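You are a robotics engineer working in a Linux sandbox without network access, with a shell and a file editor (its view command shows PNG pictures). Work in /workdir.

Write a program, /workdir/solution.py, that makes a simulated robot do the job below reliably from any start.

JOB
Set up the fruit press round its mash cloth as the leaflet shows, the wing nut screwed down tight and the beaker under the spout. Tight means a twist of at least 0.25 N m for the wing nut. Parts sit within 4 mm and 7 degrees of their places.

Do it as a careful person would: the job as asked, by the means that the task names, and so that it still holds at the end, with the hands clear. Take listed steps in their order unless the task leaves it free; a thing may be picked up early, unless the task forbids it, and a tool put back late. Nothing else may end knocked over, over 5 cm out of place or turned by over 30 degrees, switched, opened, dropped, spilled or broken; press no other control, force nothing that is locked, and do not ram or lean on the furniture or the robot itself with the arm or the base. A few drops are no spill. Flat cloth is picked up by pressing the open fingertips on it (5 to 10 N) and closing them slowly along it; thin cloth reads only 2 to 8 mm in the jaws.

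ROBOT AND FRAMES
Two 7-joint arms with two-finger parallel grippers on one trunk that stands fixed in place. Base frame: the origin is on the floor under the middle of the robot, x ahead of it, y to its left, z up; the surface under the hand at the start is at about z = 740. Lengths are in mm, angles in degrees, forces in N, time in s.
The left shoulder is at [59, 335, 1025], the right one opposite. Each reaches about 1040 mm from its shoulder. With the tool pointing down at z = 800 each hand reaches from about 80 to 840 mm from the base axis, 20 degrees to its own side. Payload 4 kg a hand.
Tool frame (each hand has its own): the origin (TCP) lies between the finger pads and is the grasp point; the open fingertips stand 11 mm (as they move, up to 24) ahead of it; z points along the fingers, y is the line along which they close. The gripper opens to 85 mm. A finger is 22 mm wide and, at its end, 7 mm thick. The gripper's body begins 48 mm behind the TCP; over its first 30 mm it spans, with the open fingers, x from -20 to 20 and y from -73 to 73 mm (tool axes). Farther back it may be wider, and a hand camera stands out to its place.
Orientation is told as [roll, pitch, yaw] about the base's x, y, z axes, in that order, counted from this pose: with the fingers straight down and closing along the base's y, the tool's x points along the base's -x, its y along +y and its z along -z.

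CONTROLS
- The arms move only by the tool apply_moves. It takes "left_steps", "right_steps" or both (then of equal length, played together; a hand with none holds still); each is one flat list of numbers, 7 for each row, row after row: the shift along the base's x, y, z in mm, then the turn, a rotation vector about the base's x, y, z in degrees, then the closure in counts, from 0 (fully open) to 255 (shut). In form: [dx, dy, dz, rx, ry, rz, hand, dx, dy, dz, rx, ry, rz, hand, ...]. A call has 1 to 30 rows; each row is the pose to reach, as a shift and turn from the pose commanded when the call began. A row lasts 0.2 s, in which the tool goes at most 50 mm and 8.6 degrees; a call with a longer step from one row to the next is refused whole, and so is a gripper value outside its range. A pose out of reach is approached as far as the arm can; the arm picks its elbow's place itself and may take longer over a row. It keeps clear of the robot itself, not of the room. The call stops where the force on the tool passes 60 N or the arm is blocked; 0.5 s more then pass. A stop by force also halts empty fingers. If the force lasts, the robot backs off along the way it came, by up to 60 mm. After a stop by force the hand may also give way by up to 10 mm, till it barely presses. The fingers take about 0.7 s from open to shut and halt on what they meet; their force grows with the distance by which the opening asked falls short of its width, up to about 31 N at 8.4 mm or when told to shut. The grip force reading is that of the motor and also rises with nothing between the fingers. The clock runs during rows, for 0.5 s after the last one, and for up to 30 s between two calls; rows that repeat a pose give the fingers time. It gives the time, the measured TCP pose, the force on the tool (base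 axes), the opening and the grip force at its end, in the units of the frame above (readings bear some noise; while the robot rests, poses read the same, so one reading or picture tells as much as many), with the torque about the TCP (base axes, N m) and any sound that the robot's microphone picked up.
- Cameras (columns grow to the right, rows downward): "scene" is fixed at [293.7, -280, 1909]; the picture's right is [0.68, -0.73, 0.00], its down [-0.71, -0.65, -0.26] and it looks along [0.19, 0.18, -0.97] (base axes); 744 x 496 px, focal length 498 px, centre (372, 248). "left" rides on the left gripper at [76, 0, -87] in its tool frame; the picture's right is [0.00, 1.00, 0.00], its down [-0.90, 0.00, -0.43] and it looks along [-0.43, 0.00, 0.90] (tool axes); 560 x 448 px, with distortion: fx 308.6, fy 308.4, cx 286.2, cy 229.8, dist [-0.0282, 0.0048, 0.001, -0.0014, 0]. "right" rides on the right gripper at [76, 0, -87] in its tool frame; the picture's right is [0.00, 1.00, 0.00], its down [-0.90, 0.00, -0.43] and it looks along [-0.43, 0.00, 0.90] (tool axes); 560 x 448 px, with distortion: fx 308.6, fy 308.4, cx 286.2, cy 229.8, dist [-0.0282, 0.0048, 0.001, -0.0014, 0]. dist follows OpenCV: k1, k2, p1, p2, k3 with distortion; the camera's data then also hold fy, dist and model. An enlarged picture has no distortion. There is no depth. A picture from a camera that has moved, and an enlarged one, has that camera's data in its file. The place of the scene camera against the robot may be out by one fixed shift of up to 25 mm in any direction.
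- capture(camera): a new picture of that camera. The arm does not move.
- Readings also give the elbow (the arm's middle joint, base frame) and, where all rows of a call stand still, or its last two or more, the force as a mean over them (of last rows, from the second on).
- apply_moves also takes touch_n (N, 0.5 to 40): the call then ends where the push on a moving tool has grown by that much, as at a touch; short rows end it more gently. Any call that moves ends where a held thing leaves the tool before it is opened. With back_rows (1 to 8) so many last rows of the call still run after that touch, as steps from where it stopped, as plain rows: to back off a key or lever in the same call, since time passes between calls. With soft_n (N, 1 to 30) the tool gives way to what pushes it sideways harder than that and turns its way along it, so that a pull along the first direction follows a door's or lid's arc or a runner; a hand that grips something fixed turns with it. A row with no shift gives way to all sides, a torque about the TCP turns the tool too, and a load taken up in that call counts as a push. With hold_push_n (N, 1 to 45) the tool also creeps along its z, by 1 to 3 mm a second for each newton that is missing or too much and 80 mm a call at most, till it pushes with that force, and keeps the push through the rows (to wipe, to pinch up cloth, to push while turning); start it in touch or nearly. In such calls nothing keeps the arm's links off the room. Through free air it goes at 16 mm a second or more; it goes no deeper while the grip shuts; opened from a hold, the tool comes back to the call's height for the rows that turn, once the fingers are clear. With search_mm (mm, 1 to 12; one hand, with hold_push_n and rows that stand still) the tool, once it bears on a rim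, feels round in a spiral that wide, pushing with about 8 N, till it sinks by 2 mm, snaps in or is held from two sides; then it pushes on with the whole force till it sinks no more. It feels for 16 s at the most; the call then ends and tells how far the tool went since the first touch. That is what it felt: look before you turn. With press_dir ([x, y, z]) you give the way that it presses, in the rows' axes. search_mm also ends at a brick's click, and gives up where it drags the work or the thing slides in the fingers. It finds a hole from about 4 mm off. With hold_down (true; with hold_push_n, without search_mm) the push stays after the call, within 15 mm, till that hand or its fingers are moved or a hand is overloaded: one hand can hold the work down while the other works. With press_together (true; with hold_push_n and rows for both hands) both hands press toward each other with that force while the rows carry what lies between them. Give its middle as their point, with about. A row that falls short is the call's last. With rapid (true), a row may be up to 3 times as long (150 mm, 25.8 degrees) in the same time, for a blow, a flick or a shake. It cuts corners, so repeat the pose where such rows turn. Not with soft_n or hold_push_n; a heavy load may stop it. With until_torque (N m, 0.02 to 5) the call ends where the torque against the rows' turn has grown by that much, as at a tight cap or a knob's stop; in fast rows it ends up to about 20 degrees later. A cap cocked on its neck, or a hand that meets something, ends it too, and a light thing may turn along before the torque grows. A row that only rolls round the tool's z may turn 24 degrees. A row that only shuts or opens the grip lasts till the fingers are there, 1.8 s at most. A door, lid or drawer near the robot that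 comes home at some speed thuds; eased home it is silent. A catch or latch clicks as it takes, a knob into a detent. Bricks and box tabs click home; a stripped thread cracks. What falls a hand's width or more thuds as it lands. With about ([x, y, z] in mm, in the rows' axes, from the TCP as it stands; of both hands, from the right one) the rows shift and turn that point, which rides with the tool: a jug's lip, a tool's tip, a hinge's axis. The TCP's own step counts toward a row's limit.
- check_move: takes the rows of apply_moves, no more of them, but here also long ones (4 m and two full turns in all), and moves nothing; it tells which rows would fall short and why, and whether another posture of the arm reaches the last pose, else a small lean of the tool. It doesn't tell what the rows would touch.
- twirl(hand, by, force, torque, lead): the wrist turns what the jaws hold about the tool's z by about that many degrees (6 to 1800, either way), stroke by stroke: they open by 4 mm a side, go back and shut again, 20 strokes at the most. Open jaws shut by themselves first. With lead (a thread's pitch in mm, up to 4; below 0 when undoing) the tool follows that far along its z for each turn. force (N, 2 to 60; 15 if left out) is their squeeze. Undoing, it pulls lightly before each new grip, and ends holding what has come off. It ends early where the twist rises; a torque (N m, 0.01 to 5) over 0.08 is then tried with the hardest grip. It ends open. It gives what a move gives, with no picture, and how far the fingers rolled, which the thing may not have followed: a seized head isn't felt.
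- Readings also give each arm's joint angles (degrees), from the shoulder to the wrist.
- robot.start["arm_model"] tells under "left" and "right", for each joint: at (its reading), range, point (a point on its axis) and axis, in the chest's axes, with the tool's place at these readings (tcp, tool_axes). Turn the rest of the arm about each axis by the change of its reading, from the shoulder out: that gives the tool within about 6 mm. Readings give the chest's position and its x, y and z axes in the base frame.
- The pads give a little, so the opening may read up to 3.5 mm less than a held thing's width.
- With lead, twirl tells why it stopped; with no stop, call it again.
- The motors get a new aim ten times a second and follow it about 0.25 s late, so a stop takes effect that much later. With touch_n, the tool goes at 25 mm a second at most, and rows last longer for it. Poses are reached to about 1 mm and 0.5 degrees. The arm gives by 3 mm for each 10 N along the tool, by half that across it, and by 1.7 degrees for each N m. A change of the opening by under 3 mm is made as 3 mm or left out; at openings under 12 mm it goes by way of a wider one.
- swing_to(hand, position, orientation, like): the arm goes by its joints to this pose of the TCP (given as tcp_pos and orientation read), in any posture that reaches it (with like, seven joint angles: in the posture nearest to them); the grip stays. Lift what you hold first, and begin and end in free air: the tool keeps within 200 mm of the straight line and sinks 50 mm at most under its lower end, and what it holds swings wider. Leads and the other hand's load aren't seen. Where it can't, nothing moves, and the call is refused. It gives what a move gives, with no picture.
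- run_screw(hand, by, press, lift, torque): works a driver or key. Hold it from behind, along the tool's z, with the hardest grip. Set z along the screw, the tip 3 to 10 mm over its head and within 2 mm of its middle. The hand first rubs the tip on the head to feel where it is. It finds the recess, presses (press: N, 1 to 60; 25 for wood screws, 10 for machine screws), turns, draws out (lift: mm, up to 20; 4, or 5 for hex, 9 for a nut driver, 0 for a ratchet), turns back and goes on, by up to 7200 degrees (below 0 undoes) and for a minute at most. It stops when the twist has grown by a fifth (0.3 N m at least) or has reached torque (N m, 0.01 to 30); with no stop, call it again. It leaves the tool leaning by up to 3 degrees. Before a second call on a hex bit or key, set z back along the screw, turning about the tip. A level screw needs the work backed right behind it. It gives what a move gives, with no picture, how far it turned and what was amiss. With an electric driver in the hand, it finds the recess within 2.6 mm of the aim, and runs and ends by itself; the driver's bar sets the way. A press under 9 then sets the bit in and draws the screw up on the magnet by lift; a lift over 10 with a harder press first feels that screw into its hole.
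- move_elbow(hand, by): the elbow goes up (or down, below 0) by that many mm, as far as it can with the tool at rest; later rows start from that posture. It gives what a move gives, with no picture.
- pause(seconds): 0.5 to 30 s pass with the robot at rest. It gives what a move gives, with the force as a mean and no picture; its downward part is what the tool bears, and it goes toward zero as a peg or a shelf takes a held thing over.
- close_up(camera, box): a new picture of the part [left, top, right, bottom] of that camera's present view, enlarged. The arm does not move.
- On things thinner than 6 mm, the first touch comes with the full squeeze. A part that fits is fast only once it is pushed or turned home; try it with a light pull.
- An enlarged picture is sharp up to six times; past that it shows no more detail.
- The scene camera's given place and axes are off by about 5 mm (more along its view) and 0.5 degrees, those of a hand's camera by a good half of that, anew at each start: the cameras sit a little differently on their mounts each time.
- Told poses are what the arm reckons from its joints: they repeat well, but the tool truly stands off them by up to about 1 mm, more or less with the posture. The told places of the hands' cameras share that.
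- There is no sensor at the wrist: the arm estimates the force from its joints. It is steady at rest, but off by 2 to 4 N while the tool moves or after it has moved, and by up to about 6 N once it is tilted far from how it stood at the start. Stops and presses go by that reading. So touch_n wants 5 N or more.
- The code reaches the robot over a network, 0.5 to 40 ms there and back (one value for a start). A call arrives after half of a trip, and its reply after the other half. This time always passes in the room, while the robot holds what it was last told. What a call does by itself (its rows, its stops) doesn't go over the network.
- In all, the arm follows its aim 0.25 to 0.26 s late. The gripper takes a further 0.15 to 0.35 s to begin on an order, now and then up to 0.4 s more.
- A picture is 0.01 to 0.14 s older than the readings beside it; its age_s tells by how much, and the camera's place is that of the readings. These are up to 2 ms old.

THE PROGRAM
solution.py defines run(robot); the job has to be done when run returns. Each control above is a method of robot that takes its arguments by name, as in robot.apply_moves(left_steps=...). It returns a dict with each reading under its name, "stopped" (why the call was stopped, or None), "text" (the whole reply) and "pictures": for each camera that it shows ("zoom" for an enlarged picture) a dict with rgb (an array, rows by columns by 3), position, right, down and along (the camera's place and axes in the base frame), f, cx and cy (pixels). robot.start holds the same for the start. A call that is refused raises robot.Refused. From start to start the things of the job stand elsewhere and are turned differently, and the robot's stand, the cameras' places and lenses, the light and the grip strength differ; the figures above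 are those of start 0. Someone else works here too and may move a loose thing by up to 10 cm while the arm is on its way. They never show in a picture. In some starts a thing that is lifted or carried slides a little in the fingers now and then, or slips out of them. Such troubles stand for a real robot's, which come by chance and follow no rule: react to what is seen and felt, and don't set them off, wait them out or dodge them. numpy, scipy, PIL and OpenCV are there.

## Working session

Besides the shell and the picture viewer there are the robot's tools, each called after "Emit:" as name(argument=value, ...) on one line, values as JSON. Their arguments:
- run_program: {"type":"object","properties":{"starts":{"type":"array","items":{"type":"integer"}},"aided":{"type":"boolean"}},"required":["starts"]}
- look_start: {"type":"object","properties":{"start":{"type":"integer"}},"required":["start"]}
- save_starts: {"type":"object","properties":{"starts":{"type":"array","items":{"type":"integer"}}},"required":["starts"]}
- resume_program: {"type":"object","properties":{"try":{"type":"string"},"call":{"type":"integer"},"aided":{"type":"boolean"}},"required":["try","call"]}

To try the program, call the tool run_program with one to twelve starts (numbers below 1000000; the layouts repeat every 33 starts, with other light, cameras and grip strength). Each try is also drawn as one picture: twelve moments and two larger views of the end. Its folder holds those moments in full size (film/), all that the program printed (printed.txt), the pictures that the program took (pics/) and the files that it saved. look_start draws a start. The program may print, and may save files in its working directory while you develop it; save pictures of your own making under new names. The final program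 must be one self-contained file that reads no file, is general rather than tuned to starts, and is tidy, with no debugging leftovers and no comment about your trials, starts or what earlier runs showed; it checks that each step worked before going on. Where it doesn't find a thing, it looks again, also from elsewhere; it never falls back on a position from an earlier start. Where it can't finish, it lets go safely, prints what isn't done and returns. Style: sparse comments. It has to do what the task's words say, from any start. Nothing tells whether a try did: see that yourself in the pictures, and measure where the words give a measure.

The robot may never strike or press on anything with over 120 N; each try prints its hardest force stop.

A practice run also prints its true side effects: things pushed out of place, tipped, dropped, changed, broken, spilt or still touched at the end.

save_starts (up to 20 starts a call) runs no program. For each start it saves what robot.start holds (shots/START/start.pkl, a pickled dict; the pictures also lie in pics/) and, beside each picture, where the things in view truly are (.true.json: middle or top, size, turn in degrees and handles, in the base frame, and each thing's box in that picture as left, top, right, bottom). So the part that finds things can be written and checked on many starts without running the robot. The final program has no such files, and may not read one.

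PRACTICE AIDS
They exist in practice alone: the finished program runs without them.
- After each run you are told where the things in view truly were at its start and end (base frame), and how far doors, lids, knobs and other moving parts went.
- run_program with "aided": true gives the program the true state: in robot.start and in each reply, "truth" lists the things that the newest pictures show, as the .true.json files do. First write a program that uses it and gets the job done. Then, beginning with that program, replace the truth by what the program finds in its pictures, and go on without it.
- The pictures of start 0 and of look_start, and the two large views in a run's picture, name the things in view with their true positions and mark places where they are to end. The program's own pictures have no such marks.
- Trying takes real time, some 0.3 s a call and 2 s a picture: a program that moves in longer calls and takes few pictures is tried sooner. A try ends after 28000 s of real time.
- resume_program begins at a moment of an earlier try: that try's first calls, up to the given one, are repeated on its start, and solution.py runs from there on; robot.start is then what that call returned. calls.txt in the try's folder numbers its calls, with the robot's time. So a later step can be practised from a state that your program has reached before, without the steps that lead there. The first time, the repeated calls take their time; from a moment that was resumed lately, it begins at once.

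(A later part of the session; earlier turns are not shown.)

```bash
cd /workdir && cat src/25_hand.py src/30_view.py src/35_fit.py
```

```text
# ---------------------------------------------------------------- the robot's own geometry

SHOULDER = np.array([60.0, 330.0, 1024.7])
UPPER_ARM, FOREARM, HAND_LENGTH = 421.0, 314.3, 309.5
LENS = np.array([76.0, 0.0, -87.0])
LENS_TILT = 25.5
OPEN = 85.2
SIDES = {"left": 1, "right": -1}


def fingertip(gap):
    """How far the fingertips stand ahead of the TCP at this opening."""
    return np.sqrt(57.0 ** 2 - (37.0 - (OPEN - gap) / 2) ** 2) - 32.4


def finger_outlines(gap):
    """Outlines in the tool's (y, z), with their half widths along x, of one finger's pieces."""
    y, z = gap / 2, fingertip(gap)
    swing = np.radians(45.0 * (OPEN - gap) / OPEN - 7)
    knuckle = np.array([30.6 + 31.7 * np.cos(swing), -83.0 + 31.7 * np.sin(swing)])
    joint = np.array([y + 6.0, z - 44.0])
    return [(rectangle(y, y + 7, z - 37.5, z), 11.0),
            (rectangle(y + 7, y + 13.5, z - 42, z - 6.5), 8.5),
            (np.array([(y + 13.5, z - 39), (y + 13.5, z - 54), (y + 28, z - 54), (y + 28, z - 44.5)]), 13.5),
            (np.r_[arc(6.5, count=8, centre=(y + 25, z - 50)), arc(6.5, count=8, centre=knuckle)], 13.5),
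            (np.r_[arc(6.0, count=8, centre=joint), arc(6.0, count=8, centre=(13, -77))], 15.5)]


@functools.lru_cache(maxsize=None)
def gripper_shape(gap):
    """The fingers as the hand's own camera sees them."""
    shape = Shape(1.5)
    for side in (0, 180):
        frame = turn(z=side) @ turn(z=90) @ turn(x=90)
        for outline, half in finger_outlines(gap):
            shape.prism(outline, -half, half, frame, "dark", edges="")
    shape.prism(rectangle(-20, 20, -38, 38), -100, -48, paint="dark", edges="")
    return shape.finish()


@functools.lru_cache(maxsize=None)
def gripper_balls(gap):
    """Balls (x, y, z, radius) in the tool's frame that stand for the hand, its camera and the wrist."""
    balls = []
    for outline, half in finger_outlines(gap):
        ring = outline[ConvexHull(outline).vertices]
        for a, b in zip(ring, np.roll(ring, -1, 0)):
            for s in np.arange(0, 1, 1 / np.ceil(np.linalg.norm(b - a) / 8)):
                y, z = a + s * (b - a)
                balls += [(x, k * y, z, 0) for x in (-half, 0, half) for k in (1, -1)]
    for z, width, half in ((-54, 18, 13.5), (-66, 27, 13.5), (-78, 35, 13.5), (-92, 32, 10)):
        balls += [(x, y, z, 6) for x in (-half, half) for y in np.linspace(-width, width, 7)]
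    balls += [(x, y, -108, 9) for x, y in arc(29, count=12)]
    balls += [(-44, y, z, 13) for y in (-7, 7) for z in (-93, -116)]
    balls += [(82, 0, -100, 22), (55, 0, -116, 9), (60, -22, -160, 28), (60, 22, -160, 28)]
    balls += [(0, 0, -z, 42) for z in range(140, 320, 28)]
    return np.array(balls, float)


def posture(side, poses):
    """Wrist distance, the last three joint angles and the elbow for these tool poses, elbow up."""
    mirror = np.array([1.0, side, 1.0])
    axes = poses[..., :3, :3] * mirror[:, None] * mirror
    wrist = poses[..., :3, 3] * mirror - HAND_LENGTH * axes[..., 2] - SHOULDER
    span = np.linalg.norm(wrist, axis=-1)
    out = unit(wrist)
    rise = unit(UP - out[..., 2:] * out)
    cos = np.clip((UPPER_ARM ** 2 + span ** 2 - FOREARM ** 2) / (2 * UPPER_ARM * span), -1, 1)[..., None]
    elbow = UPPER_ARM * (cos * out + np.sqrt(1 - cos ** 2) * rise)
    fore, hinge = unit(wrist - elbow), np.cross(rise, out)
    local = np.stack([np.cross(hinge, fore), hinge, fore], -2) @ (axes * [-1, -1, 1])
    roll = np.degrees(np.arctan2(local[..., 1, 2], local[..., 0, 2]))
    bend = np.degrees(np.arccos(np.clip(local[..., 2, 2], -1, 1)))
    spin = np.degrees(np.arctan2(local[..., 2, 1], -local[..., 2, 0]))
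    return span, roll, bend, spin, (elbow + SHOULDER) * mirror


def strain(side, poses, in_passing=False):
    """Zero for a pose that comes easily to the arm, one at the edge of what it should be asked."""
    span, roll, bend, spin, _ = posture(side, poses)
    terms = [(span - 660) / 58, (310 - span) / 40, (bend - 100) / 12, (35 - bend) / 20, (np.abs(roll) - 70) / 35]
    if in_passing:
        return np.maximum(np.max(terms, axis=0), 0) / 1.12
    return np.maximum(np.max(terms + [(np.abs(spin) - 140) / 27], axis=0), 0)


def bearing(side, position):
    return np.degrees(np.arctan2(position[..., 1] - side * SHOULDER[1], position[..., 0] - SHOULDER[0]))


def to_course(side, pose, last_joint=None):
    """Position, spin and lean of a pose; the spin counts from the wrist's stop, so blends never cross it."""
    pointing = pose[:3, 2]
    lean = Rotation.from_rotvec(unit(np.cross(-UP, pointing)) * np.arccos(np.clip(-pointing[2], -1, 1)))
    yaw = heading(lean.inv().as_matrix() @ pose[:3, :3] @ DOWNWARD)
    rough = 180 - side * (posture(side, pose)[3] if last_joint is None else last_joint)
    spin = rough + wrap(yaw - bearing(side, pose[:3, 3]) - rough)
    return np.r_[pose[:3, 3], spin, (lean.as_rotvec(degrees=True) @ turn(z=yaw)[:3, :3])[:2]]


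def from_course(side, courses):
    courses = np.atleast_2d(courses)
    yaw = courses[:, 3] + bearing(side, courses[:, :3])
    turns = (Rotation.from_rotvec(yaw[:, None] * UP, degrees=True)
             * Rotation.from_rotvec(np.c_[courses[:, 4:], np.zeros(len(courses))], degrees=True))
    poses = np.tile(np.eye(4), (len(courses), 1, 1))
    poses[:, :3, :3] = turns.as_matrix() @ DOWNWARD
    poses[:, :3, 3] = courses[:, :3]
    return poses


def tool_pose(position, yaw, pitch=0.0):
    pose = shift(*position) @ turn(z=yaw) @ turn(y=pitch)
    pose[:3, :3] = pose[:3, :3] @ DOWNWARD
    return pose


def viewpoint(target, distance, yaw, elevation, above_centre=8.0):
    """The tool pose whose camera looks at the target from this distance, heading and elevation."""
    pose = tool_pose((0, 0, 0), yaw, LENS_TILT - 90 + elevation - above_centre)
    eye = target - distance * (turn(z=yaw) @ turn(y=elevation))[:3, 0]
    pose[:3, 3] = eye - pose[:3, :3] @ LENS
    return pose


# ---------------------------------------------------------------- pictures

def ramp(x, low, high):
    return np.clip((x - low) / (high - low), 0, 1)


def contrast(change):
    """The size of a change of colour, with hue counting for more than brightness."""
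    grey = change.mean(-1, keepdims=True)
    return np.sqrt(grey[..., 0] ** 2 + 2.0 * ((change - grey) ** 2).sum(-1))


class Camera:
    """What has been learnt of a camera: how it sits on its mount, where the tool is, and its colour cast."""

    def __init__(self):
        self.mount, self.tool_offsets, self.casts = np.eye(4), [], []

    @property
    def tool(self):
        first = self.tool_offsets[0]
        return moved(first, np.mean([difference(first, offset) for offset in self.tool_offsets[:8]], 0))


class View:
    """A picture and the pose of its camera, whose axes are right, down and along."""

    def __init__(self, picture, camera):
        self.camera = camera
        self.rgb = np.asarray(picture["rgb"])
        self.height, self.width = self.rgb.shape[:2]
        self.told = np.eye(4)
        axes = np.array([picture[k] for k in ("right", "down", "along")], float).T
        self.told[:3, :3] = Rotation.from_matrix(axes).as_matrix()
        self.told[:3, 3] = picture["position"]
        self.focal = np.array([picture["f"], picture.get("fy", picture["f"])], float)
        self.centre = np.array([picture["cx"], picture["cy"]], float)
        self.dist = picture.get("dist")
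        self.tones = cv2.GaussianBlur(self.rgb.astype(np.float32) + 4, (0, 0), 0.8)
        self.screens, self.edge_cache = [], {}

    @property
    def pose(self):
        return self.told @ self.camera.mount

    @property
    def eye(self):
        return self.pose[:3, 3]

    def project(self, points):
        local = apply(inverse(self.pose), points)
        x, y = np.moveaxis(local[..., :2] / np.maximum(local[..., 2:], 1.0), -1, 0)
        if self.dist is not None:
            k1, k2, p1, p2, k3 = self.dist
            r2 = np.minimum(x * x + y * y, 3.0)
            g = 1 + r2 * (k1 + r2 * (k2 + r2 * k3))
            x, y = (x * g + 2 * p1 * x * y + p2 * (r2 + 2 * x * x), y * g + p1 * (r2 + 2 * y * y) + 2 * p2 * x * y)
        return np.stack([x, y], -1) * self.focal + self.centre

    def scale(self, point):
        """Pixels to the millimetre at this point."""
        return self.focal[0] / max((point - self.eye) @ self.pose[:3, 2], 30.0)

    def at_height(self, pixel, z):
        """The point at this height that shows in this pixel."""
        aim = np.array(pixel, float)
        for _ in range(3):
            ray = self.pose[:3, :3] @ np.r_[(aim - self.centre) / self.focal, 1]
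            aim += pixel - self.project(self.eye + 100 * ray)
        return self.eye + ray * (z - self.eye[2]) / min(ray[2], -1e-3)

    def inside(self, pixels, border=2):
        return ((pixels > border) & (pixels < [self.width - border, self.height - border])).all(-1)

    def read(self, image, pixels):
        grid = (pixels - 0.5).astype(np.float32)
        return cv2.remap(image, grid[..., 0], grid[..., 1], cv2.INTER_LINEAR, borderMode=cv2.BORDER_REPLICATE)

    def hidden(self, points, screens):
        out = np.zeros(len(points), bool)
        for shape, pose, margin in screens:
            back = inverse(pose)
            local, eye = apply(back, points), apply(back, self.eye)
            sight = eye - local
            along = np.clip(((shape.middle - local) * sight).sum(1) / (sight * sight).sum(1), 0, 1)
            near = np.linalg.norm(local + along[:, None] * sight - shape.middle, axis=1) < shape.radius + margin
            near &= ~out
            if near.any():
                out[near] = shape.hides(local[near], eye, margin)
        return out

    def visible(self, shape, pose, screens=()):
        index = shape.facing(apply(inverse(pose), self.eye))
        points = apply(pose, shape.points[index])
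        ahead = (points - self.eye) @ self.pose[:3, 2] > 20
        keep = ahead & self.inside(self.project(points))
        index, points = index[keep], points[keep]
        return index[~self.hidden(points, list(screens) + self.screens)]

    def profiles(self, shape, pose, index, reach):
        """Pixels and normals of these edge samples, and contrast and brightness across each, pixel by pixel."""
        points = apply(pose, shape.points[index])
        pixels = self.project(points)
        along = unit(self.project(points + 0.5 * shape.tangents[index] @ pose[:3, :3].T) - pixels)
        across = along[:, ::-1] * [1, -1]
        grid = pixels[:, None] + np.arange(-reach - 1, reach + 2)[:, None] * across[:, None]
        tones = sum(self.read(self.tones, grid + s * along[:, None]) for s in (-1.5, 0, 1.5)) / 3
        return pixels, across, contrast((tones[:, 2:] - tones[:, :-2]) / 2), tones[:, 1:-1].mean(2)

    def edge_maps(self, tolerance):
        """For eight directions, how surely an edge runs that way within this many pixels."""
        if 0 not in self.edge_cache:
            dx, dy = (cv2.Sobel(np.sqrt(self.tones), cv2.CV_32F, *order) / 8 for order in ((1, 0), (0, 1)))
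            angles = np.arange(8, dtype=np.float32) * np.float32(np.pi / 8)
            strength = np.array([contrast(dy * np.cos(a) - dx * np.sin(a)) for a in angles])
            self.edge_cache[0] = ramp(strength, 0.08, 0.6) * (strength / (strength.max(0) + 1e-6)) ** 6
        if tolerance not in self.edge_cache:
            disc = cv2.getStructuringElement(cv2.MORPH_ELLIPSE, (2 * tolerance + 1,) * 2)
            self.edge_cache[tolerance] = np.array([cv2.GaussianBlur(cv2.dilate(m, disc), (0, 0), 0.6 * tolerance)
                                                   for m in self.edge_cache[0]])
        return self.edge_cache[tolerance]

    def learn_cast(self):
        """The table's colour, taken from the bluer part of what lies at its height."""
        grid = np.mgrid[400:800:8, -500:500:8, TABLE:TABLE + 1].reshape(3, -1).T
        grid = grid[self.inside(self.project(grid))]
        grid = grid[~self.hidden(grid, self.screens)]
        if len(grid) > 200:
            tones = self.read(cv2.blur(self.rgb, (5, 5)), self.project(grid)[None])[0] + 8.0
            warmth = tones[:, 0] / tones[:, 2]
            low, high = np.percentile(warmth, [10, 40])
            self.camera.casts.append(np.median(tones[(warmth >= low) & (warmth <= high)], 0))

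    def colours(self):
        """For each paint, how likely each pixel is to show it."""
        smooth = cv2.GaussianBlur(self.rgb.astype(np.float32), (0, 0), 0.6) + 8
        tones = np.log(smooth / np.median(self.camera.casts, 0).astype(np.float32))
        light, rg, gb = tones.mean(2), tones[..., 0] - tones[..., 1], tones[..., 1] - tones[..., 2]
        red = ramp(rg - gb, 0.2, 0.4)
        green = ramp(-rg, 0.1, 0.25) * ramp(gb, 0.05, 0.2)
        bleached = 0.14 * ramp(smooth.max(2), 215, 255)
        wood = ramp(rg + gb + bleached, 0.27, 0.45) * (1 - red) * (1 - green)
        blue = ramp(-rg - gb, 0.1, 0.3)
        plain = (1 - red) * (1 - green) * (1 - wood) * (1 - blue)
        table = (plain > 0.5) & (np.abs(light) < 0.45)
        light = light - (np.median(light[table]) if table.any() else 0)
        share, around = (cv2.blur(image, (91, 91)) for image in (plain, plain * light))
        dark = plain * ramp(np.minimum(around / (share + 0.01), 0) - light, 0.2, 0.55)
        return dict(red=red, green=green, wood=wood, blue=blue, dark=dark,
                    paper=np.maximum(ramp(light, 0.1, 0.3), red + wood))

    def paint(self, shape, pose, canvas, inks, scale=1.0, corner=(0, 0)):
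        """Fills the outline of each solid on the canvas with its ink, the lowest first."""
        points = apply(pose, shape.corners)
        depths = (points - self.eye) @ self.pose[:3, 2]
        pixels = ((self.project(points) - corner) * scale - 0.5).clip(-4000, 4000)
        pixels = np.round(pixels * 16).astype(np.int32)
        for k in np.argsort([points[part, 2].mean() for part in shape.parts]):
            part = shape.parts[k]
            if depths[part].max() > 25:
                cv2.fillConvexPoly(canvas, cv2.convexHull(pixels[part][depths[part] > 5]), inks[k], shift=4)
        return canvas

    def clear_of(self, screens):
        """One where neither the fingers nor these other things show."""
        free = np.ones((self.height, self.width), np.uint8)
        for shape, pose, _ in list(screens) + self.screens:
            self.paint(shape, pose, free, [0] * len(shape.parts))
        return cv2.erode(free, np.ones((5, 5), np.uint8)).astype(np.float32)


# ---------------------------------------------------------------- fitting shapes to pictures

ON_TABLE = np.array([8, 8, 0.1, 0.03, 0.03, 8])
SURENESS = 0.1  # mm: one picture never places a thing better than this, however many edges it shows


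def edge_pull(view, shape, pose, index, blur):
    """How far each edge sample is from an edge of the picture, its weight, and how that changes as it moves."""
    points = apply(pose, shape.points[index])
    scale = view.scale(apply(pose, shape.middle))
    blur = max(blur * scale, 0.9)
    reach = int(2.2 * blur + 3)
    pixels, across, strength, brightness = view.profiles(shape, pose, index, reach)
    before, middle, after = strength[:, :-2], strength[:, 1:-1], strength[:, 2:]
    peaks = np.where((middle >= before) & (middle > after), ramp(middle / np.sqrt(brightness[:, 1:-1]), 0.12, 1.2), 0)
    offsets = np.arange(1 - reach, reach) + np.clip(
        0.5 * (before - after) / np.minimum(before - 2 * middle + after, -1e-6), -0.5, 0.5)
    votes = np.sqrt(peaks) * np.exp(-0.5 * (offsets / blur) ** 2)
    best = np.arange(len(index)), votes.argmax(1)
    trust = votes[best] ** 2 / (votes.sum(1) + 0.05)
    length = np.minimum(shape.lengths[index] * scale / 10, 1)
    weights = trust * length / (0.15 + 0.25 * blur ** 2 + (0.15 * scale) ** 2)
    weights /= 1 + weights.sum() * (SURENESS * scale) ** 2
    slopes = np.stack([((view.project(points + 0.05 * e) - pixels) * across).sum(1) for e in np.eye(3)], 1) / 0.05
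    return offsets[best], weights, slopes, points, votes[best]


def twist_rows(slopes, points, frame):
    return np.c_[slopes @ frame[:3, :3], np.radians(np.cross(points - frame[:3, 3], slopes)) @ frame[:3, :3]]


def nudge(frame, twist):
    """The motion that shifts and turns things along and about the axes of this frame."""
    return frame @ moved(np.eye(4), twist) @ inverse(frame)


def refine(views, things, spread, screens, frame, reach=3.0, twist=np.zeros(6)):
    """The motion, within spread along the frame's axes, that fits these things' edges best, and the fit."""
    for step, blur in enumerate(np.r_[np.geomspace(reach, 0.35, 6), 0.35]):
        motion = nudge(frame, twist)
        if step in (0, 3):
            seen = [(view, thing, view.visible(thing.shape, motion @ thing.pose, screens + screens_of(things, thing)))
                    for view in views for thing in things]
        normal, target, votes = np.diag(1 / spread ** 2), -twist / spread ** 2, []
        for view, thing, index in seen:
            if len(index) > 3:
                offsets, weights, slopes, points, vote = edge_pull(view, thing.shape, motion @ thing.pose, index, blur)
                rows = twist_rows(slopes, points, shift(*(frame[:3, :3] @ twist[:3])) @ frame)
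                normal, target = normal + rows.T @ (rows * weights[:, None]), target + rows.T @ (weights * offsets)
                votes.append(vote)
        if not votes:
            return np.eye(4), 0.0
        twist = twist + np.linalg.solve(normal, target)
    return nudge(frame, twist), np.concatenate(votes).mean()


def settle(views, thing, screens, spread=ON_TABLE, reach=3.0):
    """Fits a thing that lies still to the views; tells how well its edges fit."""
    frame = shift(*apply(thing.pose, thing.shape.middle))
    motion, fit = refine(views, [thing], spread, screens, frame, reach)
    thing.pose = motion @ thing.pose
    return fit


def sweep(views, shape, poses, axes, extent, step, screens):
    """Of these poses, shifted by up to extent along two axes, the one whose edges fit the views best."""
    offsets = np.arange(-extent, extent + 0.1, step)
    shifts = np.stack(np.meshgrid(offsets, offsets), -1).reshape(-1, 2) @ axes
    found = []
    for pose in poses:
        total, count = np.zeros(len(shifts)), 20
        for view in views:
            index = view.visible(shape, pose, screens)
            index = index[::1 + len(index) // 200]
            if len(index):
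                points = apply(pose, shape.points[index])
                along = view.project(points + 0.5 * shape.tangents[index] @ pose[:3, :3].T) - view.project(points)
                ways = np.round(np.arctan2(along[:, 1], along[:, 0]) * 8 / np.pi).astype(int) % 8
                maps = view.edge_maps(int(np.clip(0.6 * step * view.scale(apply(pose, shape.middle)), 1, 8)))
                pixels = view.project(points + shifts[:, None]).clip(0, [view.width - 1, view.height - 1]).astype(int)
                total, count = total + maps[ways, pixels[..., 1], pixels[..., 0]].sum(1), count + len(index)
        found.append((total.max() / count, shift(*shifts[total.argmax()]) @ pose))
    return max(found, key=lambda entry: entry[0])[1]


def sweep_table(views, thing, screens, extent, angle):
    about = shift(*apply(thing.pose, thing.shape.middle))
    poses = [nudge(about, [0, 0, 0, 0, 0, yaw]) @ thing.pose for yaw in range(-angle, angle + 1, 6)]
    thing.pose = sweep(views, thing.shape, poses, np.eye(3)[:2], extent, 2.0, screens)


def calibrate(views, things):
    """Fits the cameras' mounts together with the poses of the things that they show."""
    cameras = list(dict.fromkeys(view.camera for view in views))
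    seen = [(view, k, view.visible(thing.shape, thing.pose, screens_of(things, thing)))
            for view in views for k, thing in enumerate(things)]
    spread = np.r_[np.tile([3, 3, 5, 0.4, 0.4, 0.4], len(cameras)), np.tile(ON_TABLE, len(things))]
    total = np.zeros(len(spread))
    for blur in (3.5, 2.5, 2.0, 1.5, 1.0, 0.7, 0.5, 0.35, 0.35):
        normal, target = np.diag(1 / spread ** 2), -total / spread ** 2
        frames = [shift(*thing.pose[:3, 3]) for thing in things]
        for view, k, index in seen:
            if len(index) > 20:
                offsets, weights, slopes, points, _ = edge_pull(view, things[k].shape, things[k].pose, index, blur)
                rows = np.c_[-twist_rows(slopes, points, view.pose), twist_rows(slopes, points, frames[k])]
                columns = (6 * np.array([[cameras.index(view.camera)], [len(cameras) + k]]) + np.arange(6)).ravel()
                normal[np.ix_(columns, columns)] += rows.T @ (rows * weights[:, None])
                target[columns] += rows.T @ (weights * offsets)
        step = np.linalg.solve(normal, target)
        total += step
        for camera, change in zip(cameras, step.reshape(-1, 6)):
            camera.mount = camera.mount @ moved(np.eye(4), change)
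        for thing, frame, change in zip(things, frames, step.reshape(-1, 6)[len(cameras):]):
            thing.pose = nudge(frame, change) @ thing.pose


def screens_of(things, but=None):
    return [(thing.shape, thing.pose, 0.3) for thing in things if thing is not but]


# ---------------------------------------------------------------- finding things by colour and outline

class Patch:
    """The part of a view round some pixels, shrunk so that outlines can be matched against it quickly."""

    def __init__(self, view, kind, free, pixel, scale, slack=0.0):
        self.view, self.kind = view, kind
        self.scale = min(1.0, 40 / (kind.shape.radius * scale))
        self.half = int(1.45 * kind.shape.radius * scale * self.scale) + 6
        self.slack = int(slack * self.scale)
        size = 2 * (self.half + self.slack)
        warp = np.c_[np.eye(2) * self.scale, size / 2 - 0.5 + (0.5 - np.asarray(pixel)) * self.scale]

        def cut(image):
            return cv2.warpAffine(cv2.GaussianBlur(image, (0, 0), 0.4 / self.scale), warp, (size, size))

        self.pixel, self.free = np.asarray(pixel), cut(free)
        self.maps = {paint: cut(view.colours[paint] * free) for paint in kind.paints}

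    def masks(self, pose):
        inks = [1 + (self.kind.paints.index(p) + 1 if p in self.kind.paints else 0) for p in self.kind.shape.paints]
        canvas = np.zeros((2 * self.half,) * 2, np.uint8)
        corner = self.view.project(apply(pose, self.kind.shape.middle)) - self.half / self.scale
        self.view.paint(self.kind.shape, pose, canvas, inks, self.scale, corner)
        near = cv2.dilate((canvas > 0).astype(np.float32), np.ones((3, 3), np.uint8))
        ring = cv2.dilate(near, np.ones((7, 7), np.uint8)) - near
        return [(canvas == k + 2).astype(np.float32) for k in range(len(self.kind.paints))], ring

    def match(self, pose):
        """The best score that this pose reaches when shifted over the table, and the shifted pose."""
        masks, ring = self.masks(pose)
        area = sum(mask.sum() for mask in masks) + 1e-6
        score = sum(cv2.matchTemplate(2 * self.maps[paint] - self.free, mask, cv2.TM_CCORR)
                    for paint, mask in zip(self.kind.paints, masks)) / area
        score -= cv2.matchTemplate(sum(self.maps.values()), ring, cv2.TM_CCORR) / (ring.sum() + 1e-6)
        _, best, _, place = cv2.minMaxLoc(score)
        middle = apply(pose, self.kind.shape.middle)
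        found = self.view.at_height(self.pixel + (np.array(place) - self.slack) / self.scale, middle[2])
        return best, shift(*(found - middle)) @ pose


def colour_fit(views, kind, pose, screens):
    """How well the colours in and round the outline fit, and in how many whole views that was seen."""
    total = count = 0.0
    for view in views:
        middle = apply(pose, kind.shape.middle)
        if (middle - view.eye) @ view.pose[:3, 2] > 40 and view.inside(view.project(middle), -60):
            patch = Patch(view, kind, view.clear_of(screens), view.project(middle), view.scale(middle))
            masks, ring = patch.masks(pose)
            shown = sum((mask * patch.free).sum() for mask in masks)
            if shown > 3:
                inside = sum((mask * patch.maps[paint]).sum() for paint, mask in zip(kind.paints, masks)) / shown
                outside = (ring * sum(patch.maps.values())).sum() / max((ring * patch.free).sum(), 0.3 * ring.sum())
                share = (shown / sum(mask.sum() for mask in masks)) ** 2
                total, count = total + share * (inside - outside), count + share
    return total / max(count, 1e-6), count


def sightings(view, kind, rests, screens, floor):
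    """Scores and poses of the likeliest place of this kind in each patch of its colour."""
    free = view.clear_of(screens)
    marked = (view.colours[kind.paints[0]] * free > 0.5).astype(np.uint8)
    marked = cv2.morphologyEx(marked, cv2.MORPH_CLOSE, np.ones((5, 5), np.uint8))
    for left, top, width, height, area in cv2.connectedComponentsWithStats(marked)[2][1:]:
        pixel = np.array([left + width / 2, top + height / 2])
        middle = view.at_height(pixel, floor + apply(rests[0], kind.shape.middle)[2])
        scale = view.scale(middle)
        if not (280 < middle[0] < 1100 and abs(middle[1]) < 800 and area > kind.least_area * scale ** 2):
            continue
        size = kind.shape.radius * scale
        patch = Patch(view, kind, free, pixel, scale, max(max(width, height) / 2 - 0.4 * size, 0.45 * size))
        for rest in rests:
            lying = shift(*middle[:2], floor) @ shift(*-apply(rest, kind.shape.middle)[:2])
            period = kind.period if tilt(rest) < 1 else 360
            about = shift(*middle)
            best = max((patch.match(nudge(about, [0, 0, 0, 0, 0, yaw]) @ lying @ rest)
                        for yaw in range(0, period, 15)), key=lambda found: found[0])
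            if best[0] > 0.15:
                about = shift(*apply(best[1], kind.shape.middle))
                yield max((patch.match(nudge(about, [0, 0, 0, 0, 0, yaw]) @ best[1]) for yaw in range(-9, 10, 3)),
                          key=lambda found: found[0])


def find(views, kind, count, known, rests=None, floor=None):
    """Up to count things of this kind that the views show, besides the known ones."""
    found = []
    while len(found) < count:
        screens, scored = screens_of(known + found), []
        seen = [sighting for view in views
                for sighting in sightings(view, kind, rests or [kind.upright], screens, floor or TABLE)]
        for _, pose in sorted(seen, key=lambda sighting: -sighting[0])[:10 * count]:
            if not any(alike(kind, pose, other.pose) for _, other in scored):
                thing = Thing(kind, pose)
                if kind is NUT:
                    sweep_table(views, thing, screens, 14, 24)
                edges = settle(views, thing, screens, reach=2 if kind is NUT else 5)
                colours, shown = colour_fit(views, kind, thing.pose, screens)
                note(f"  {kind.name} {thing.pose[:2, 3].round()} {heading(thing.pose):.0f} {_:.2f} e{edges:.2f} c{colours:.2f} n{shown:.1f}")  # dev
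                scored.append((edges * colours * min(shown / 0.5, 1), thing))
        before = len(found)
        for score, thing in sorted(scored, key=lambda entry: -entry[0]):
            if score > kind.least_score and len(found) < count and not any(overlap(thing, t) for t in known + found):
                found.append(thing)
        if len(found) == before:
            break
    return found


def find_leaflet(views, known):
    """The leaflet, by the foot of its sheet in a plan of the table pieced together from the views."""
    grid = np.moveaxis(np.mgrid[620:1120:4, -800:800:4, TABLE:TABLE + 1][..., 0], 0, -1)
    total, count = np.zeros(grid.shape[:2]), 0.5
    for view in views:
        pixels = view.project(grid)
        free = view.read(view.clear_of(screens_of(known)), pixels) * view.inside(pixels)
        total, count = total + free * (2 * view.read(view.colours["paper"], pixels) - 1), count + free
    plan = (total / count).astype(np.float32)
    pattern = np.zeros((61, 141), np.float32)
    pattern[24:36, 9:132] = -1
    pattern[30:36, 17:124] = 1
    found = []
    for yaw in range(-30, 31, 2):
        turned = cv2.warpAffine(pattern, cv2.getRotationMatrix2D((70, 30), yaw, 1), pattern.shape[::-1])
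        scores = cv2.filter2D(plan, -1, turned, borderType=cv2.BORDER_CONSTANT)
        place = grid[np.unravel_index(scores.argmax(), scores.shape)]
        found.append((scores.max(), shift(*place) @ turn(z=yaw)))
    leaflet = Thing(LEAFLET, max(found, key=lambda entry: entry[0])[1])
    fit = settle(views, leaflet, screens_of(known), reach=7)
    note(f"  leaflet {leaflet.pose[:2, 3].round()} {heading(leaflet.pose):.0f} {max(f[0] for f in found):.0f} e{fit:.2f}")  # dev
    return [leaflet] if fit > 0.3 else []


def alike(kind, a, b, distance=10, angle=12):
    steps = [difference(a @ same, b) for same in likenesses(kind)]
    return any(np.linalg.norm(s[:3]) < distance and np.linalg.norm(s[3:]) < angle for s in steps)


def overlap(a, b):
    return any((y.shape.distance(apply(inverse(y.pose) @ x.pose, x.shape.points)) < -1).mean() > 0.04
               for x, y in ((a, b), (b, a))) or a.kind is b.kind and alike(a.kind, a.pose, b.pose)
```

```bash
cd /workdir && cat src/40_plan.py src/45_places.py src/50_rig.py
```

```text
# ---------------------------------------------------------------- grips

class Grip:
    """A way to pinch a part: the tool's pose in the part's frame."""

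    def __init__(self, pose, width, cost):
        self.pose, self.width, self.cost = pose, width, cost


def pinches(frame, width, face, anchors, cost=0.0):
    """Grips that close along the frame's y on a face (x0, x1, z0, z1), leaning every way about that line."""
    x0, x1, z0, z1 = face
    spots = np.stack(np.meshgrid(np.linspace(x0, x1, 25), [0.0], np.linspace(z0, z1, 11)), -1).reshape(-1, 3)
    area = (x1 - x0) * (z1 - z0)
    for (x, z), lean, bite, flip in itertools.product(anchors, range(-180, 180, 8), (-1, 2, 5, 8), (0, 180)):
        tip = shift(x, 0, z) @ turn(y=lean + 4) @ turn(y=180) @ turn(z=flip) @ shift(z=bite)
        local = apply(inverse(tip), spots)
        held = ((np.abs(local[:, 0]) < 11) & (local[:, 2] < 0) & (local[:, 2] > -37)).mean() * area / min(area, 280)
        if held > 0.35:
            yield Grip(frame @ tip @ shift(z=-fingertip(width)), width, cost + 3 * max(1 - held, 0) ** 2 + abs(x) / 90)


@functools.lru_cache(maxsize=None)
def grips_of(kind):
    across, along = turn(z=90), (0, 12, -12, 22, -22, 29, -29)
    families = {
        BASKET: [(turn(z=25.2 * k) @ shift(59.9) @ across, 7, (-10, 10, 70, 92), [(0, 83)], 0.25 * k * k)
                 for k in range(-2, 3)],
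        BOARD: [(shift(NOTCH) @ across, 14, (-40, 40, 12, 25), [(x, 19) for x in along])],
        BLOCK: [(np.eye(4), 14, (-40, 40, 1.5, 18.5), [(x, 11) for x in along]),
                (across, 80, (-7, 7, 0, 20), [(0, 10)], 2.5)],
        PLATE: [(np.eye(4), 30, (-1, 1, 9, 20), [(0, 13)])],
        NUT: [(np.eye(4), 27.6, (-1, 1, 2, 18), [(0, 9)])],
        STAPLE: [(across, 30, (-3, 3, 3, 16), [(0, 9)]), (np.eye(4), 6, (-15, 15, 4, 16), [(0, 10)], 0.3)],
        BEAKER: [(np.eye(4), 49.5, (-1, 1, 26, 49), [(0, 33), (6, 33), (-6, 33)]),
                 (shift(y=21.5), 6, (-8, 8, 36, 52), [(0, 42)], 2.0)]}
    return [grip for family in families[kind] for grip in pinches(*family)]


# ---------------------------------------------------------------- clearance and routes

ROOMY = 20.0


def clearance(side, poses, balls, things):
    """For each tool pose, how far the balls it carries and the forearm stay from the things and the table."""
    poses = np.asarray(poses)
    points = balls[:, :3] @ poses[:, :3, :3].transpose(0, 2, 1) + poses[:, None, :3, 3]
    wrist = poses[:, :3, 3] - HAND_LENGTH * poses[:, :3, 2]
    forearm = np.linspace(wrist, posture(side, poses)[4], 7, axis=1)
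    points, radii = np.concatenate([points, forearm], 1), np.r_[balls[:, 3], np.full(7, 52.0)]
    x, y, z = np.moveaxis(points, 2, 0).astype(np.float32)
    gaps = np.minimum((z - radii).min(1) - TABLE, ROOMY)
    reach = (radii + ROOMY).astype(np.float32)
    for thing in things:
        corners = apply(thing.pose, thing.shape.corners).astype(np.float32)
        low, high = corners.min(0), corners.max(0)
        which, ball = np.nonzero((z < high[2] + reach) & (x > low[0] - reach) & (x < high[0] + reach)
                                 & (y > low[1] - reach) & (y < high[1] + reach))
        if len(which):
            distances = thing.shape.distance(apply(inverse(thing.pose), points[which, ball]))
            np.minimum.at(gaps, which, distances - radii[ball] - (10 if thing.kind is LEAFLET else 0))
    return gaps


def hand_balls(gap, load=None, in_hand=None):
    balls = gripper_balls(round(min(gap, OPEN)))
    if load is None:
        return balls
    points = apply(in_hand, load.points[::max(1, len(load.points) // 250)])
    return np.r_[balls, np.c_[points, np.zeros(len(points))]]


def within_reach(side, course):
    """This course, drawn in toward the shoulder until the arm reaches it."""
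    course = course.copy()
    inward = unit(SHOULDER[:2] * [1, side] - course[:2])
    while posture(side, from_course(side, course))[0][0] > 705 and course[0] > 300:
        course[:2] += 8 * inward
    return course


def plan_route(side, start, goal, balls, things, rng):
    """Courses from start to goal that keep in reach, clear of the things and well above the table."""
    ends = from_course(side, [start, goal])
    end_gaps, end_strain = clearance(side, ends, balls, things), strain(side, ends, True).max()

    def lowest(poses):
        return (poses[:, 2, :3] @ balls[:, :3].T - balls[:, 3]).min(1) + poses[:, 2, 3]

    def length(route):
        return np.abs(np.diff(route, axis=0) * [1, 1, 1, 1.5, 2, 2]).max(1)

    def passable(route):
        poses = from_course(side, np.concatenate([np.linspace(a, b, int(d / 12) + 2)
                                                  for a, b, d in zip(route, route[1:], length(route))]))
        if strain(side, poses, True).max() > max(1, end_strain + 0.02):
            return False
        away = poses[:, None, :3, 3] - ends[:, :3, 3]
        floor = (lowest(ends) - 12 + 0.8 * np.linalg.norm(away[..., :2], axis=2)).min(1)
        if (lowest(poses) < np.minimum(floor, TABLE + 100)).any():
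            return False
        need = np.minimum((end_gaps - 1.5 + 0.06 * np.linalg.norm(away, axis=2)).min(1), 18)
        return all((clearance(side, poses[k::4], balls, things) >= need[k::4]).all() for k in range(min(4, len(poses))))

    def above(course, z):
        return within_reach(side, np.r_[course[:2], max(course[2], z), course[3:]])

    routes = [[start, goal]]
    for z in range(860, 1150, 35):
        a, b = above(start, z), above(goal, z)
        routes += [[start, a, goal], [start, b, goal], [start, a, b, goal]]
    for attempt in range(4):
        for route in sorted((np.array(r) for r in routes), key=lambda r: (length(r) + 60).sum()):
            if passable(route):
                return route[np.r_[True, length(route) > 0.01]]
        routes = []
        for _ in range(80):
            z = rng.uniform(880, 1130)
            a, b = (above(c + rng.normal(0, [15, 15, 0, 0, 0, 0]) * attempt, z) for c in (start, goal))
            between = a + rng.uniform(0.2, 0.8) * (b - a) + rng.normal(0, [90, 90, 40, 0, 0, 0])
            between[4:] *= rng.uniform(1 - 0.3 * attempt, 1)
            routes.append([start, a, within_reach(side, between), b, goal])
    return None


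# ---------------------------------------------------------------- choosing how to take a part and put it down

LIFT = 45.0


class Spot:
    """Where a part is to be put: poses that will do, and the way in, as shifts in the base frame."""

    def __init__(self, poses, way_in, entry=((0, 0, 0),), slack=3.0):
        self.poses, self.way_in, self.slack = np.asarray(poses), np.asarray(way_in, float), slack
        self.entry = np.r_[self.way_in[-1:], entry]

    def at_height(self, z):
        """The shift on the last stretch of the way in, at this height above the seat."""
        return np.array([*(np.interp(z, self.entry[::-1, 2], self.entry[::-1, k]) for k in (0, 1)), z])


def awkwardness(side, poses, shifts):
    """A cost for tool poses, also when shifted so; infinite where the arm should not try."""
    worst = np.max([strain(side, shift(*s) @ poses) for s in [(0, 0, 0), *shifts]], axis=0)
    lean = np.degrees(np.arccos(np.clip(-poses[..., 2, 2], -1, 1)))
    sight = poses[..., 2, :3] @ unit(LENS)
    cost = 1.5 * worst ** 2 + (lean / 55) ** 2 + 2 * ramp(-sight, -0.8, -0.3)
    return np.where((worst < 1) & (lean < 70) & (side * poses[..., 1, 3] > -400), cost, np.inf)


def tightness(gap):
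    return np.where(gap > 1.2, 1.2 * (1 - np.minimum(gap, 6) / 6) ** 2, np.inf)


def pick_opening(side, tool, width, things):
    """The opening with which to come down round a part, and a cost for how tight that is."""
    path = [raised(tool, dz) for dz in (0, 12, 25, LIFT)]
    options = [(tightness(clearance(side, path, hand_balls(width + 2 * slack), things).min()) + extra,
                min(width + 2 * slack, OPEN)) for slack, extra in ((9, 0), (4.5, 0.4))]
    return min(options)


def ways_out(tool):
    return [unit(UP - tool[:3, 2]), -tool[:3, 2], UP, unit(UP - 3 * tool[:3, 2] * [1, 1, 0])]


def way_out(side, tool, gap, things):
    """The shift that takes the open hand away from a part, and the least clearance on the way."""
    options = []
    for way in ways_out(tool):
        path = np.array([shift(*(d * way)) @ tool for d in (0, 8, 16, 28, 42, 58)])
        if strain(side, path, True).max() < 1:
            gaps = clearance(side, path, hand_balls(gap), things)
            options.append((min(gaps.min(), 2.5) + 0.02 * gaps.sum(), gaps.min(), 58 * way))
    return max(options, key=lambda option: option[0])[1:] if options else (-1.0, 58 * UP)


def put_cost(side, kind, grip, pose, spot, things):
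    tool = pose @ grip.pose
    corners = np.r_[spot.way_in, [[0, 0, 0]]]
    path = [shift(*s) @ tool for a, b in zip(corners, corners[1:]) for s in np.linspace(a, b, 3)]
    gap = clearance(side, path, hand_balls(grip.width), things).min()
    if gap > 1.2:
        gap = min(gap, 2.5 + way_out(side, tool, grip.width + 2 * spot.slack, things + [Thing(kind, pose)])[0],
                  clearance(side, [tool], hand_balls(grip.width + 2 * spot.slack), things)[0] + 1)
    return tightness(gap)


class Move:
    """One part taken by one arm with one grip, from a pose to a pose."""

    def __init__(self, cost, side, grip, source, target):
        self.cost, self.side, self.grip, self.source, self.target = cost, side, grip, source, target


def choose_move(thing, spot, things, sides, bound=np.inf, shunned=()):
    """The best way to bring a thing to a spot in one go, or None; sides maps each arm's side to an extra cost."""
    grips = grips_of(thing.kind)
    poses = np.array([grip.pose for grip in grips])
    sources = thing.pose @ np.array(likenesses(thing.kind))
    others = [other for other in things if other is not thing]
    usable = np.flatnonzero(((spot.poses[:, None] @ poses)[..., 2, 2] < -0.4).any(0))
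    queue = []
    for side, extra in sides.items():
        take = awkwardness(side, sources[:, None] @ poses[usable], [LIFT * UP])
        put = awkwardness(side, spot.poses[:, None] @ poses[usable], spot.way_in)
        for k in np.flatnonzero(np.isfinite(take.min(0) + put.min(0))):
            grip = grips[usable[k]]
            cost = extra + grip.cost + sum(3.0 for old in shunned if np.abs(difference(old.pose, grip.pose)).max() < 10)
            queue.append((cost + take[:, k].min() + put[:, k].min(), cost, side, grip, take[:, k], put[:, k]))
    best = None
    for least, cost, side, grip, take, put in sorted(queue, key=lambda entry: entry[0]):
        if least >= bound:
            break
        put, j = cheapest(put, bound - cost - take.min(),
                          lambda js: clearance(side, spot.poses[js] @ grip.pose,
                                               hand_balls(grip.width + 2 * spot.slack), others) + 1,
                          lambda j: put_cost(side, thing.kind, grip, spot.poses[j], spot, others))
        if j is None:
            continue
        take, i = cheapest(take, bound - cost - put,
                           lambda js: clearance(side, sources[js] @ grip.pose, hand_balls(grip.width + 9), others),
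                           lambda i: pick_opening(side, sources[i] @ grip.pose, grip.width, things)[0])
        if cost + put + take < bound:
            best = Move(cost + put + take, side, grip, sources[i], spot.poses[j])
            bound = best.cost - 0.1
    return best


def cheapest(costs, bound, quick_gaps, full_cost):
    """The least sum under the bound of a known cost and one that is slow to find, and its index."""
    best = np.inf, None
    hopeful = np.flatnonzero(costs < bound)
    if len(hopeful):
        for least, index in sorted(zip(costs[hopeful] + tightness(quick_gaps(hopeful)), hopeful)):
            if least >= min(bound, best[0] - 0.1):
                break
            best = min(best, (costs[index] + full_cost(index), index), key=lambda entry: entry[0])
    return best


# ---------------------------------------------------------------- the leaflet's places, in the base's frame

class Place:
    """A part's pose in the press, its way there through the air, and its way on while it slides in."""

    def __init__(self, name, kind, pose, way_in, entry=((0, 0, 0),)):
        self.name, self.kind, self.pose = name, kind, pose
        self.way_in, self.entry = np.array(way_in, float), np.array(entry, float)


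def pair(name, kind, pose, way_in, entry=((0, 0, 0),)):
    """Two places opposite each other."""
    return [Place(name, kind, T @ pose, apply(T, way_in), apply(T, entry)) for T in (turn(z=0), turn(z=180))]


LAYER = CLOTH_TOP + BATTEN_TOP - 6
STEPS = [
    pair("basket half", BASKET, shift(z=TRAY_FLOOR), [(34, 0, 50), (30, 0, 22), (2.5, 0, 19)],
         [(2.5, 0, 9), (0.5, 0, 4), (0.3, 0, 0)]),
    pair("staple", STAPLE, shift(0, LUG_HOLE[1], TRAY_FLOOR + LUG_TOP), [(0, 8, 55), (0, 0, 27)]),
    pair("half board", BOARD, shift(z=CLOTH_TOP), [(28, 0, 47), (25, 0, 30), (0.3, 0, 27)],
         [(0.3, 0, 20), (1.2, 0, 16), (1.2, 0, 7), (0.5, 0, 2)]),
    pair("lower block", BLOCK, shift(0, NOTCH, LAYER), [(0, 16, 35), (0, 0, 11)]),
    pair("upper block", BLOCK, shift(NOTCH, 0, LAYER + 14) @ turn(z=90), [(16, 0, 35), (0, 0, 11)]),
    [Place("pressure plate", PLATE, shift(z=LAYER + 34), [(0, 0, 62), (0, 0, 47)])],
    [Place("wing nut", NUT, shift(z=SPINDLE_TOP - 12.5), [(0, 0, 33), (0, 0, 18)])],
    [Place("beaker", BEAKER, shift(*BEAKER_SPOT), [(0, -19, 32), (0, -18, 6), (0, 0, 5)])]]


def spot_of(place, base):
    turns = [turn(z=yaw) for yaw in range(0, 360, 15)] if place.kind is NUT else likenesses(place.kind)
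    return Spot(base @ place.pose @ np.array(turns), place.way_in @ base[:3, :3].T, place.entry @ base[:3, :3].T)


# ---------------------------------------------------------------- the robot's controls

class Arm:
    """One arm with its gripper and camera."""

    def __init__(self, rig, name):
        self.rig, self.name, self.side = rig, name, SIDES[name]
        self.camera = Camera()
        self.closure = 0
        self.aim = self.pose
        self.load = self.hold = self.grasp = self.grip = self.view = None
        self.parked = False

    def reading(self, what):
        return self.rig.readings[f"{self.name}_{what}"]

    @property
    def pose(self):
        pose = shift(*self.reading("tcp_pos"))
        pose[:3, :3] = Rotation.from_euler("xyz", self.reading("orientation"), degrees=True).as_matrix() @ DOWNWARD
        return pose

    @property
    def gap(self):
        return self.reading("finger_gap")

    @property
    def force(self):
        return np.array(self.reading("force"))

    @property
    def course(self):
        return to_course(self.side, self.pose, self.reading("joint angles")[6])

    def rows(self, poses):
        rows, last = [], np.zeros(3)
        for pose in poses:
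            step = difference(self.aim, pose)
            other = step[3:] - 360 * unit(step[3:])
            last = min(step[3:], other, key=lambda r: np.linalg.norm(r - last))
            rows += [*step[:3], *last, self.closure]
        return {f"{self.name}_steps": [round(float(v), 3) for v in rows]}

    def play(self, poses, **options):
        """Runs through the poses, one a row; tells why it ended early, or None."""
        for first in range(0, len(poses), 30):
            chunk = poses[first:first + 30]
            reply = self.rig.call("apply_moves", **self.rows(chunk), **options)
            trouble = reply["stopped"] or ("out of reach" if "out of reach" in reply["text"] else None)
            self.aim = self.halted_on([self.aim] + list(chunk), trouble) if trouble else chunk[-1]
            if trouble:
                return trouble
        return None

    def take_bearing(self):
        """In free air the tool is on average where it was sent, so the readings correct the reckoned aim."""
        lag = difference(self.aim, self.pose)
        self.aim = moved(self.aim, lag * (0.3 if (np.abs(lag) < [1.6, 1.6, 1.6, 1, 1, 1]).all() else 0.8))

    @property
    def wound_up(self):
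        _, lift, twist = self.reading("joint angles")[:3]
        return abs(twist) > 105 or abs(twist) > 50 and lift < 3

    def lift_elbow(self):
        """The routes are planned for an elbow that is up."""
        sag = posture(self.side, self.pose)[4][2] - self.reading("elbow")[2]
        if sag > 25 and not self.wound_up:
            self.rig.call("move_elbow", hand=self.name, by=float(sag))
            note("elbow", round(sag), self.reading("joint angles"), difference(self.aim, self.pose), self.rig.readings["clock"])  # dev

    def unwind(self):
        """Swings into the plain posture for the present pose."""
        _, roll, bend, spin, _ = posture(self.side, self.pose)
        like = [-self.side * bearing(self.side, self.pose[:3, 3]), 25, 0, 85, roll, bend, spin]
        self.rig.call("swing_to", hand=self.name, position=self.reading("tcp_pos"),
                      orientation=self.reading("orientation"), like=[float(angle) for angle in like])
        note("unwind", self.reading("joint angles"), difference(self.aim, self.pose), self.rig.readings["clock"])  # dev
        self.aim = self.pose

    def halted_on(self, poses, trouble):
        """After a stop the commanded pose lies on the line of the row in which it came."""
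        row = re.search(r"row (\d+)", trouble)
        if row and 0 < int(row[1]) < len(poses):
            weights = np.array([1, 1, 1, 3, 3, 3]) ** 2
            for k in range(int(row[1]), 0, -1):
                line = difference(poses[k - 1], poses[k])
                if line @ line > 0.01:
                    share = (difference(poses[k - 1], self.pose) * weights) @ line / ((line * weights) @ line)
                    aim = moved(poses[k - 1], share * line)
                    return aim if np.abs(difference(aim, self.pose)).max() < 3 else self.pose
        return self.pose

    def paced(self, courses, speed):
        """Rows through these courses that start and end gently."""
        poses = []
        for a, b in zip(courses, courses[1:]):
            fine = from_course(self.side, np.linspace(a, b, 9))
            steps = np.array([difference(p, q) for p, q in zip(fine, fine[1:])])
            count = 8 * max(np.linalg.norm(steps[:, :3], axis=1).max() / speed,
                            np.linalg.norm(steps[:, 3:], axis=1).max() / min(8.0, speed / 3))
            pace = np.minimum(np.arange(1, np.ceil(count) + 3), np.arange(np.ceil(count) + 2, 0, -1)).clip(0, 3)
            while pace.sum() < 3 * count:
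                pace = np.insert(pace, len(pace) // 2, min(3, pace.max() + 1))
            share = np.cumsum(pace) / pace.sum()
            poses += list(from_course(self.side, a + share[:, None] * (b - a)))
        return poses

    def glide(self, goal, speed=20.0, **options):
        """A short straight move; speed in mm a row."""
        step = difference(self.aim, goal)
        count = int(np.ceil(max(np.linalg.norm(step[:3]) / speed, np.linalg.norm(step[3:]) / 6, 1)))
        return self.play([moved(self.aim, step * (i + 1) / count) for i in range(count)] + [goal], **options)

    def ask_gap(self, gap):
        """The opening that goes with the next rows."""
        self.closure = int(np.clip(round((OPEN - gap) / 0.334), 0, 255))

    def set_gap(self, gap):
        self.ask_gap(gap)
        return self.play([self.aim] * 2)

    def look(self, at=None, radius=0.0):
        """A picture of the hand's camera; enlarged round a ball if one is given."""
        if at is None:
            picture = self.rig.robot.capture(camera=self.name)["pictures"][self.name]
        else:
            whole = self.view
            size = np.clip(2 * radius * whole.scale(at), 120, whole.height) * np.array([1.25, 1])
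            corner = np.clip(whole.project(at) - size / 2, 0, [whole.width, whole.height] - size)
            box = [int(v) for v in np.r_[corner, corner + size]]
            picture = self.rig.robot.close_up(camera=self.name, box=box)["pictures"]["zoom"]
        view = View(picture, self.camera)
        self.camera.tool_offsets.append(inverse(view.told) @ self.pose)
        view.tool = view.told @ self.camera.tool
        view.screens.append((gripper_shape(round(self.gap)), view.tool, 1.5))
        if at is None:
            self.view = view
        return view


class Rig:
    def __init__(self, robot):
        self.robot = robot
        self.readings = robot.start
        self.arms = [Arm(self, name) for name in SIDES]

    def call(self, control, **arguments):
        self.readings = getattr(self.robot, control)(**arguments)
        return self.readings
```

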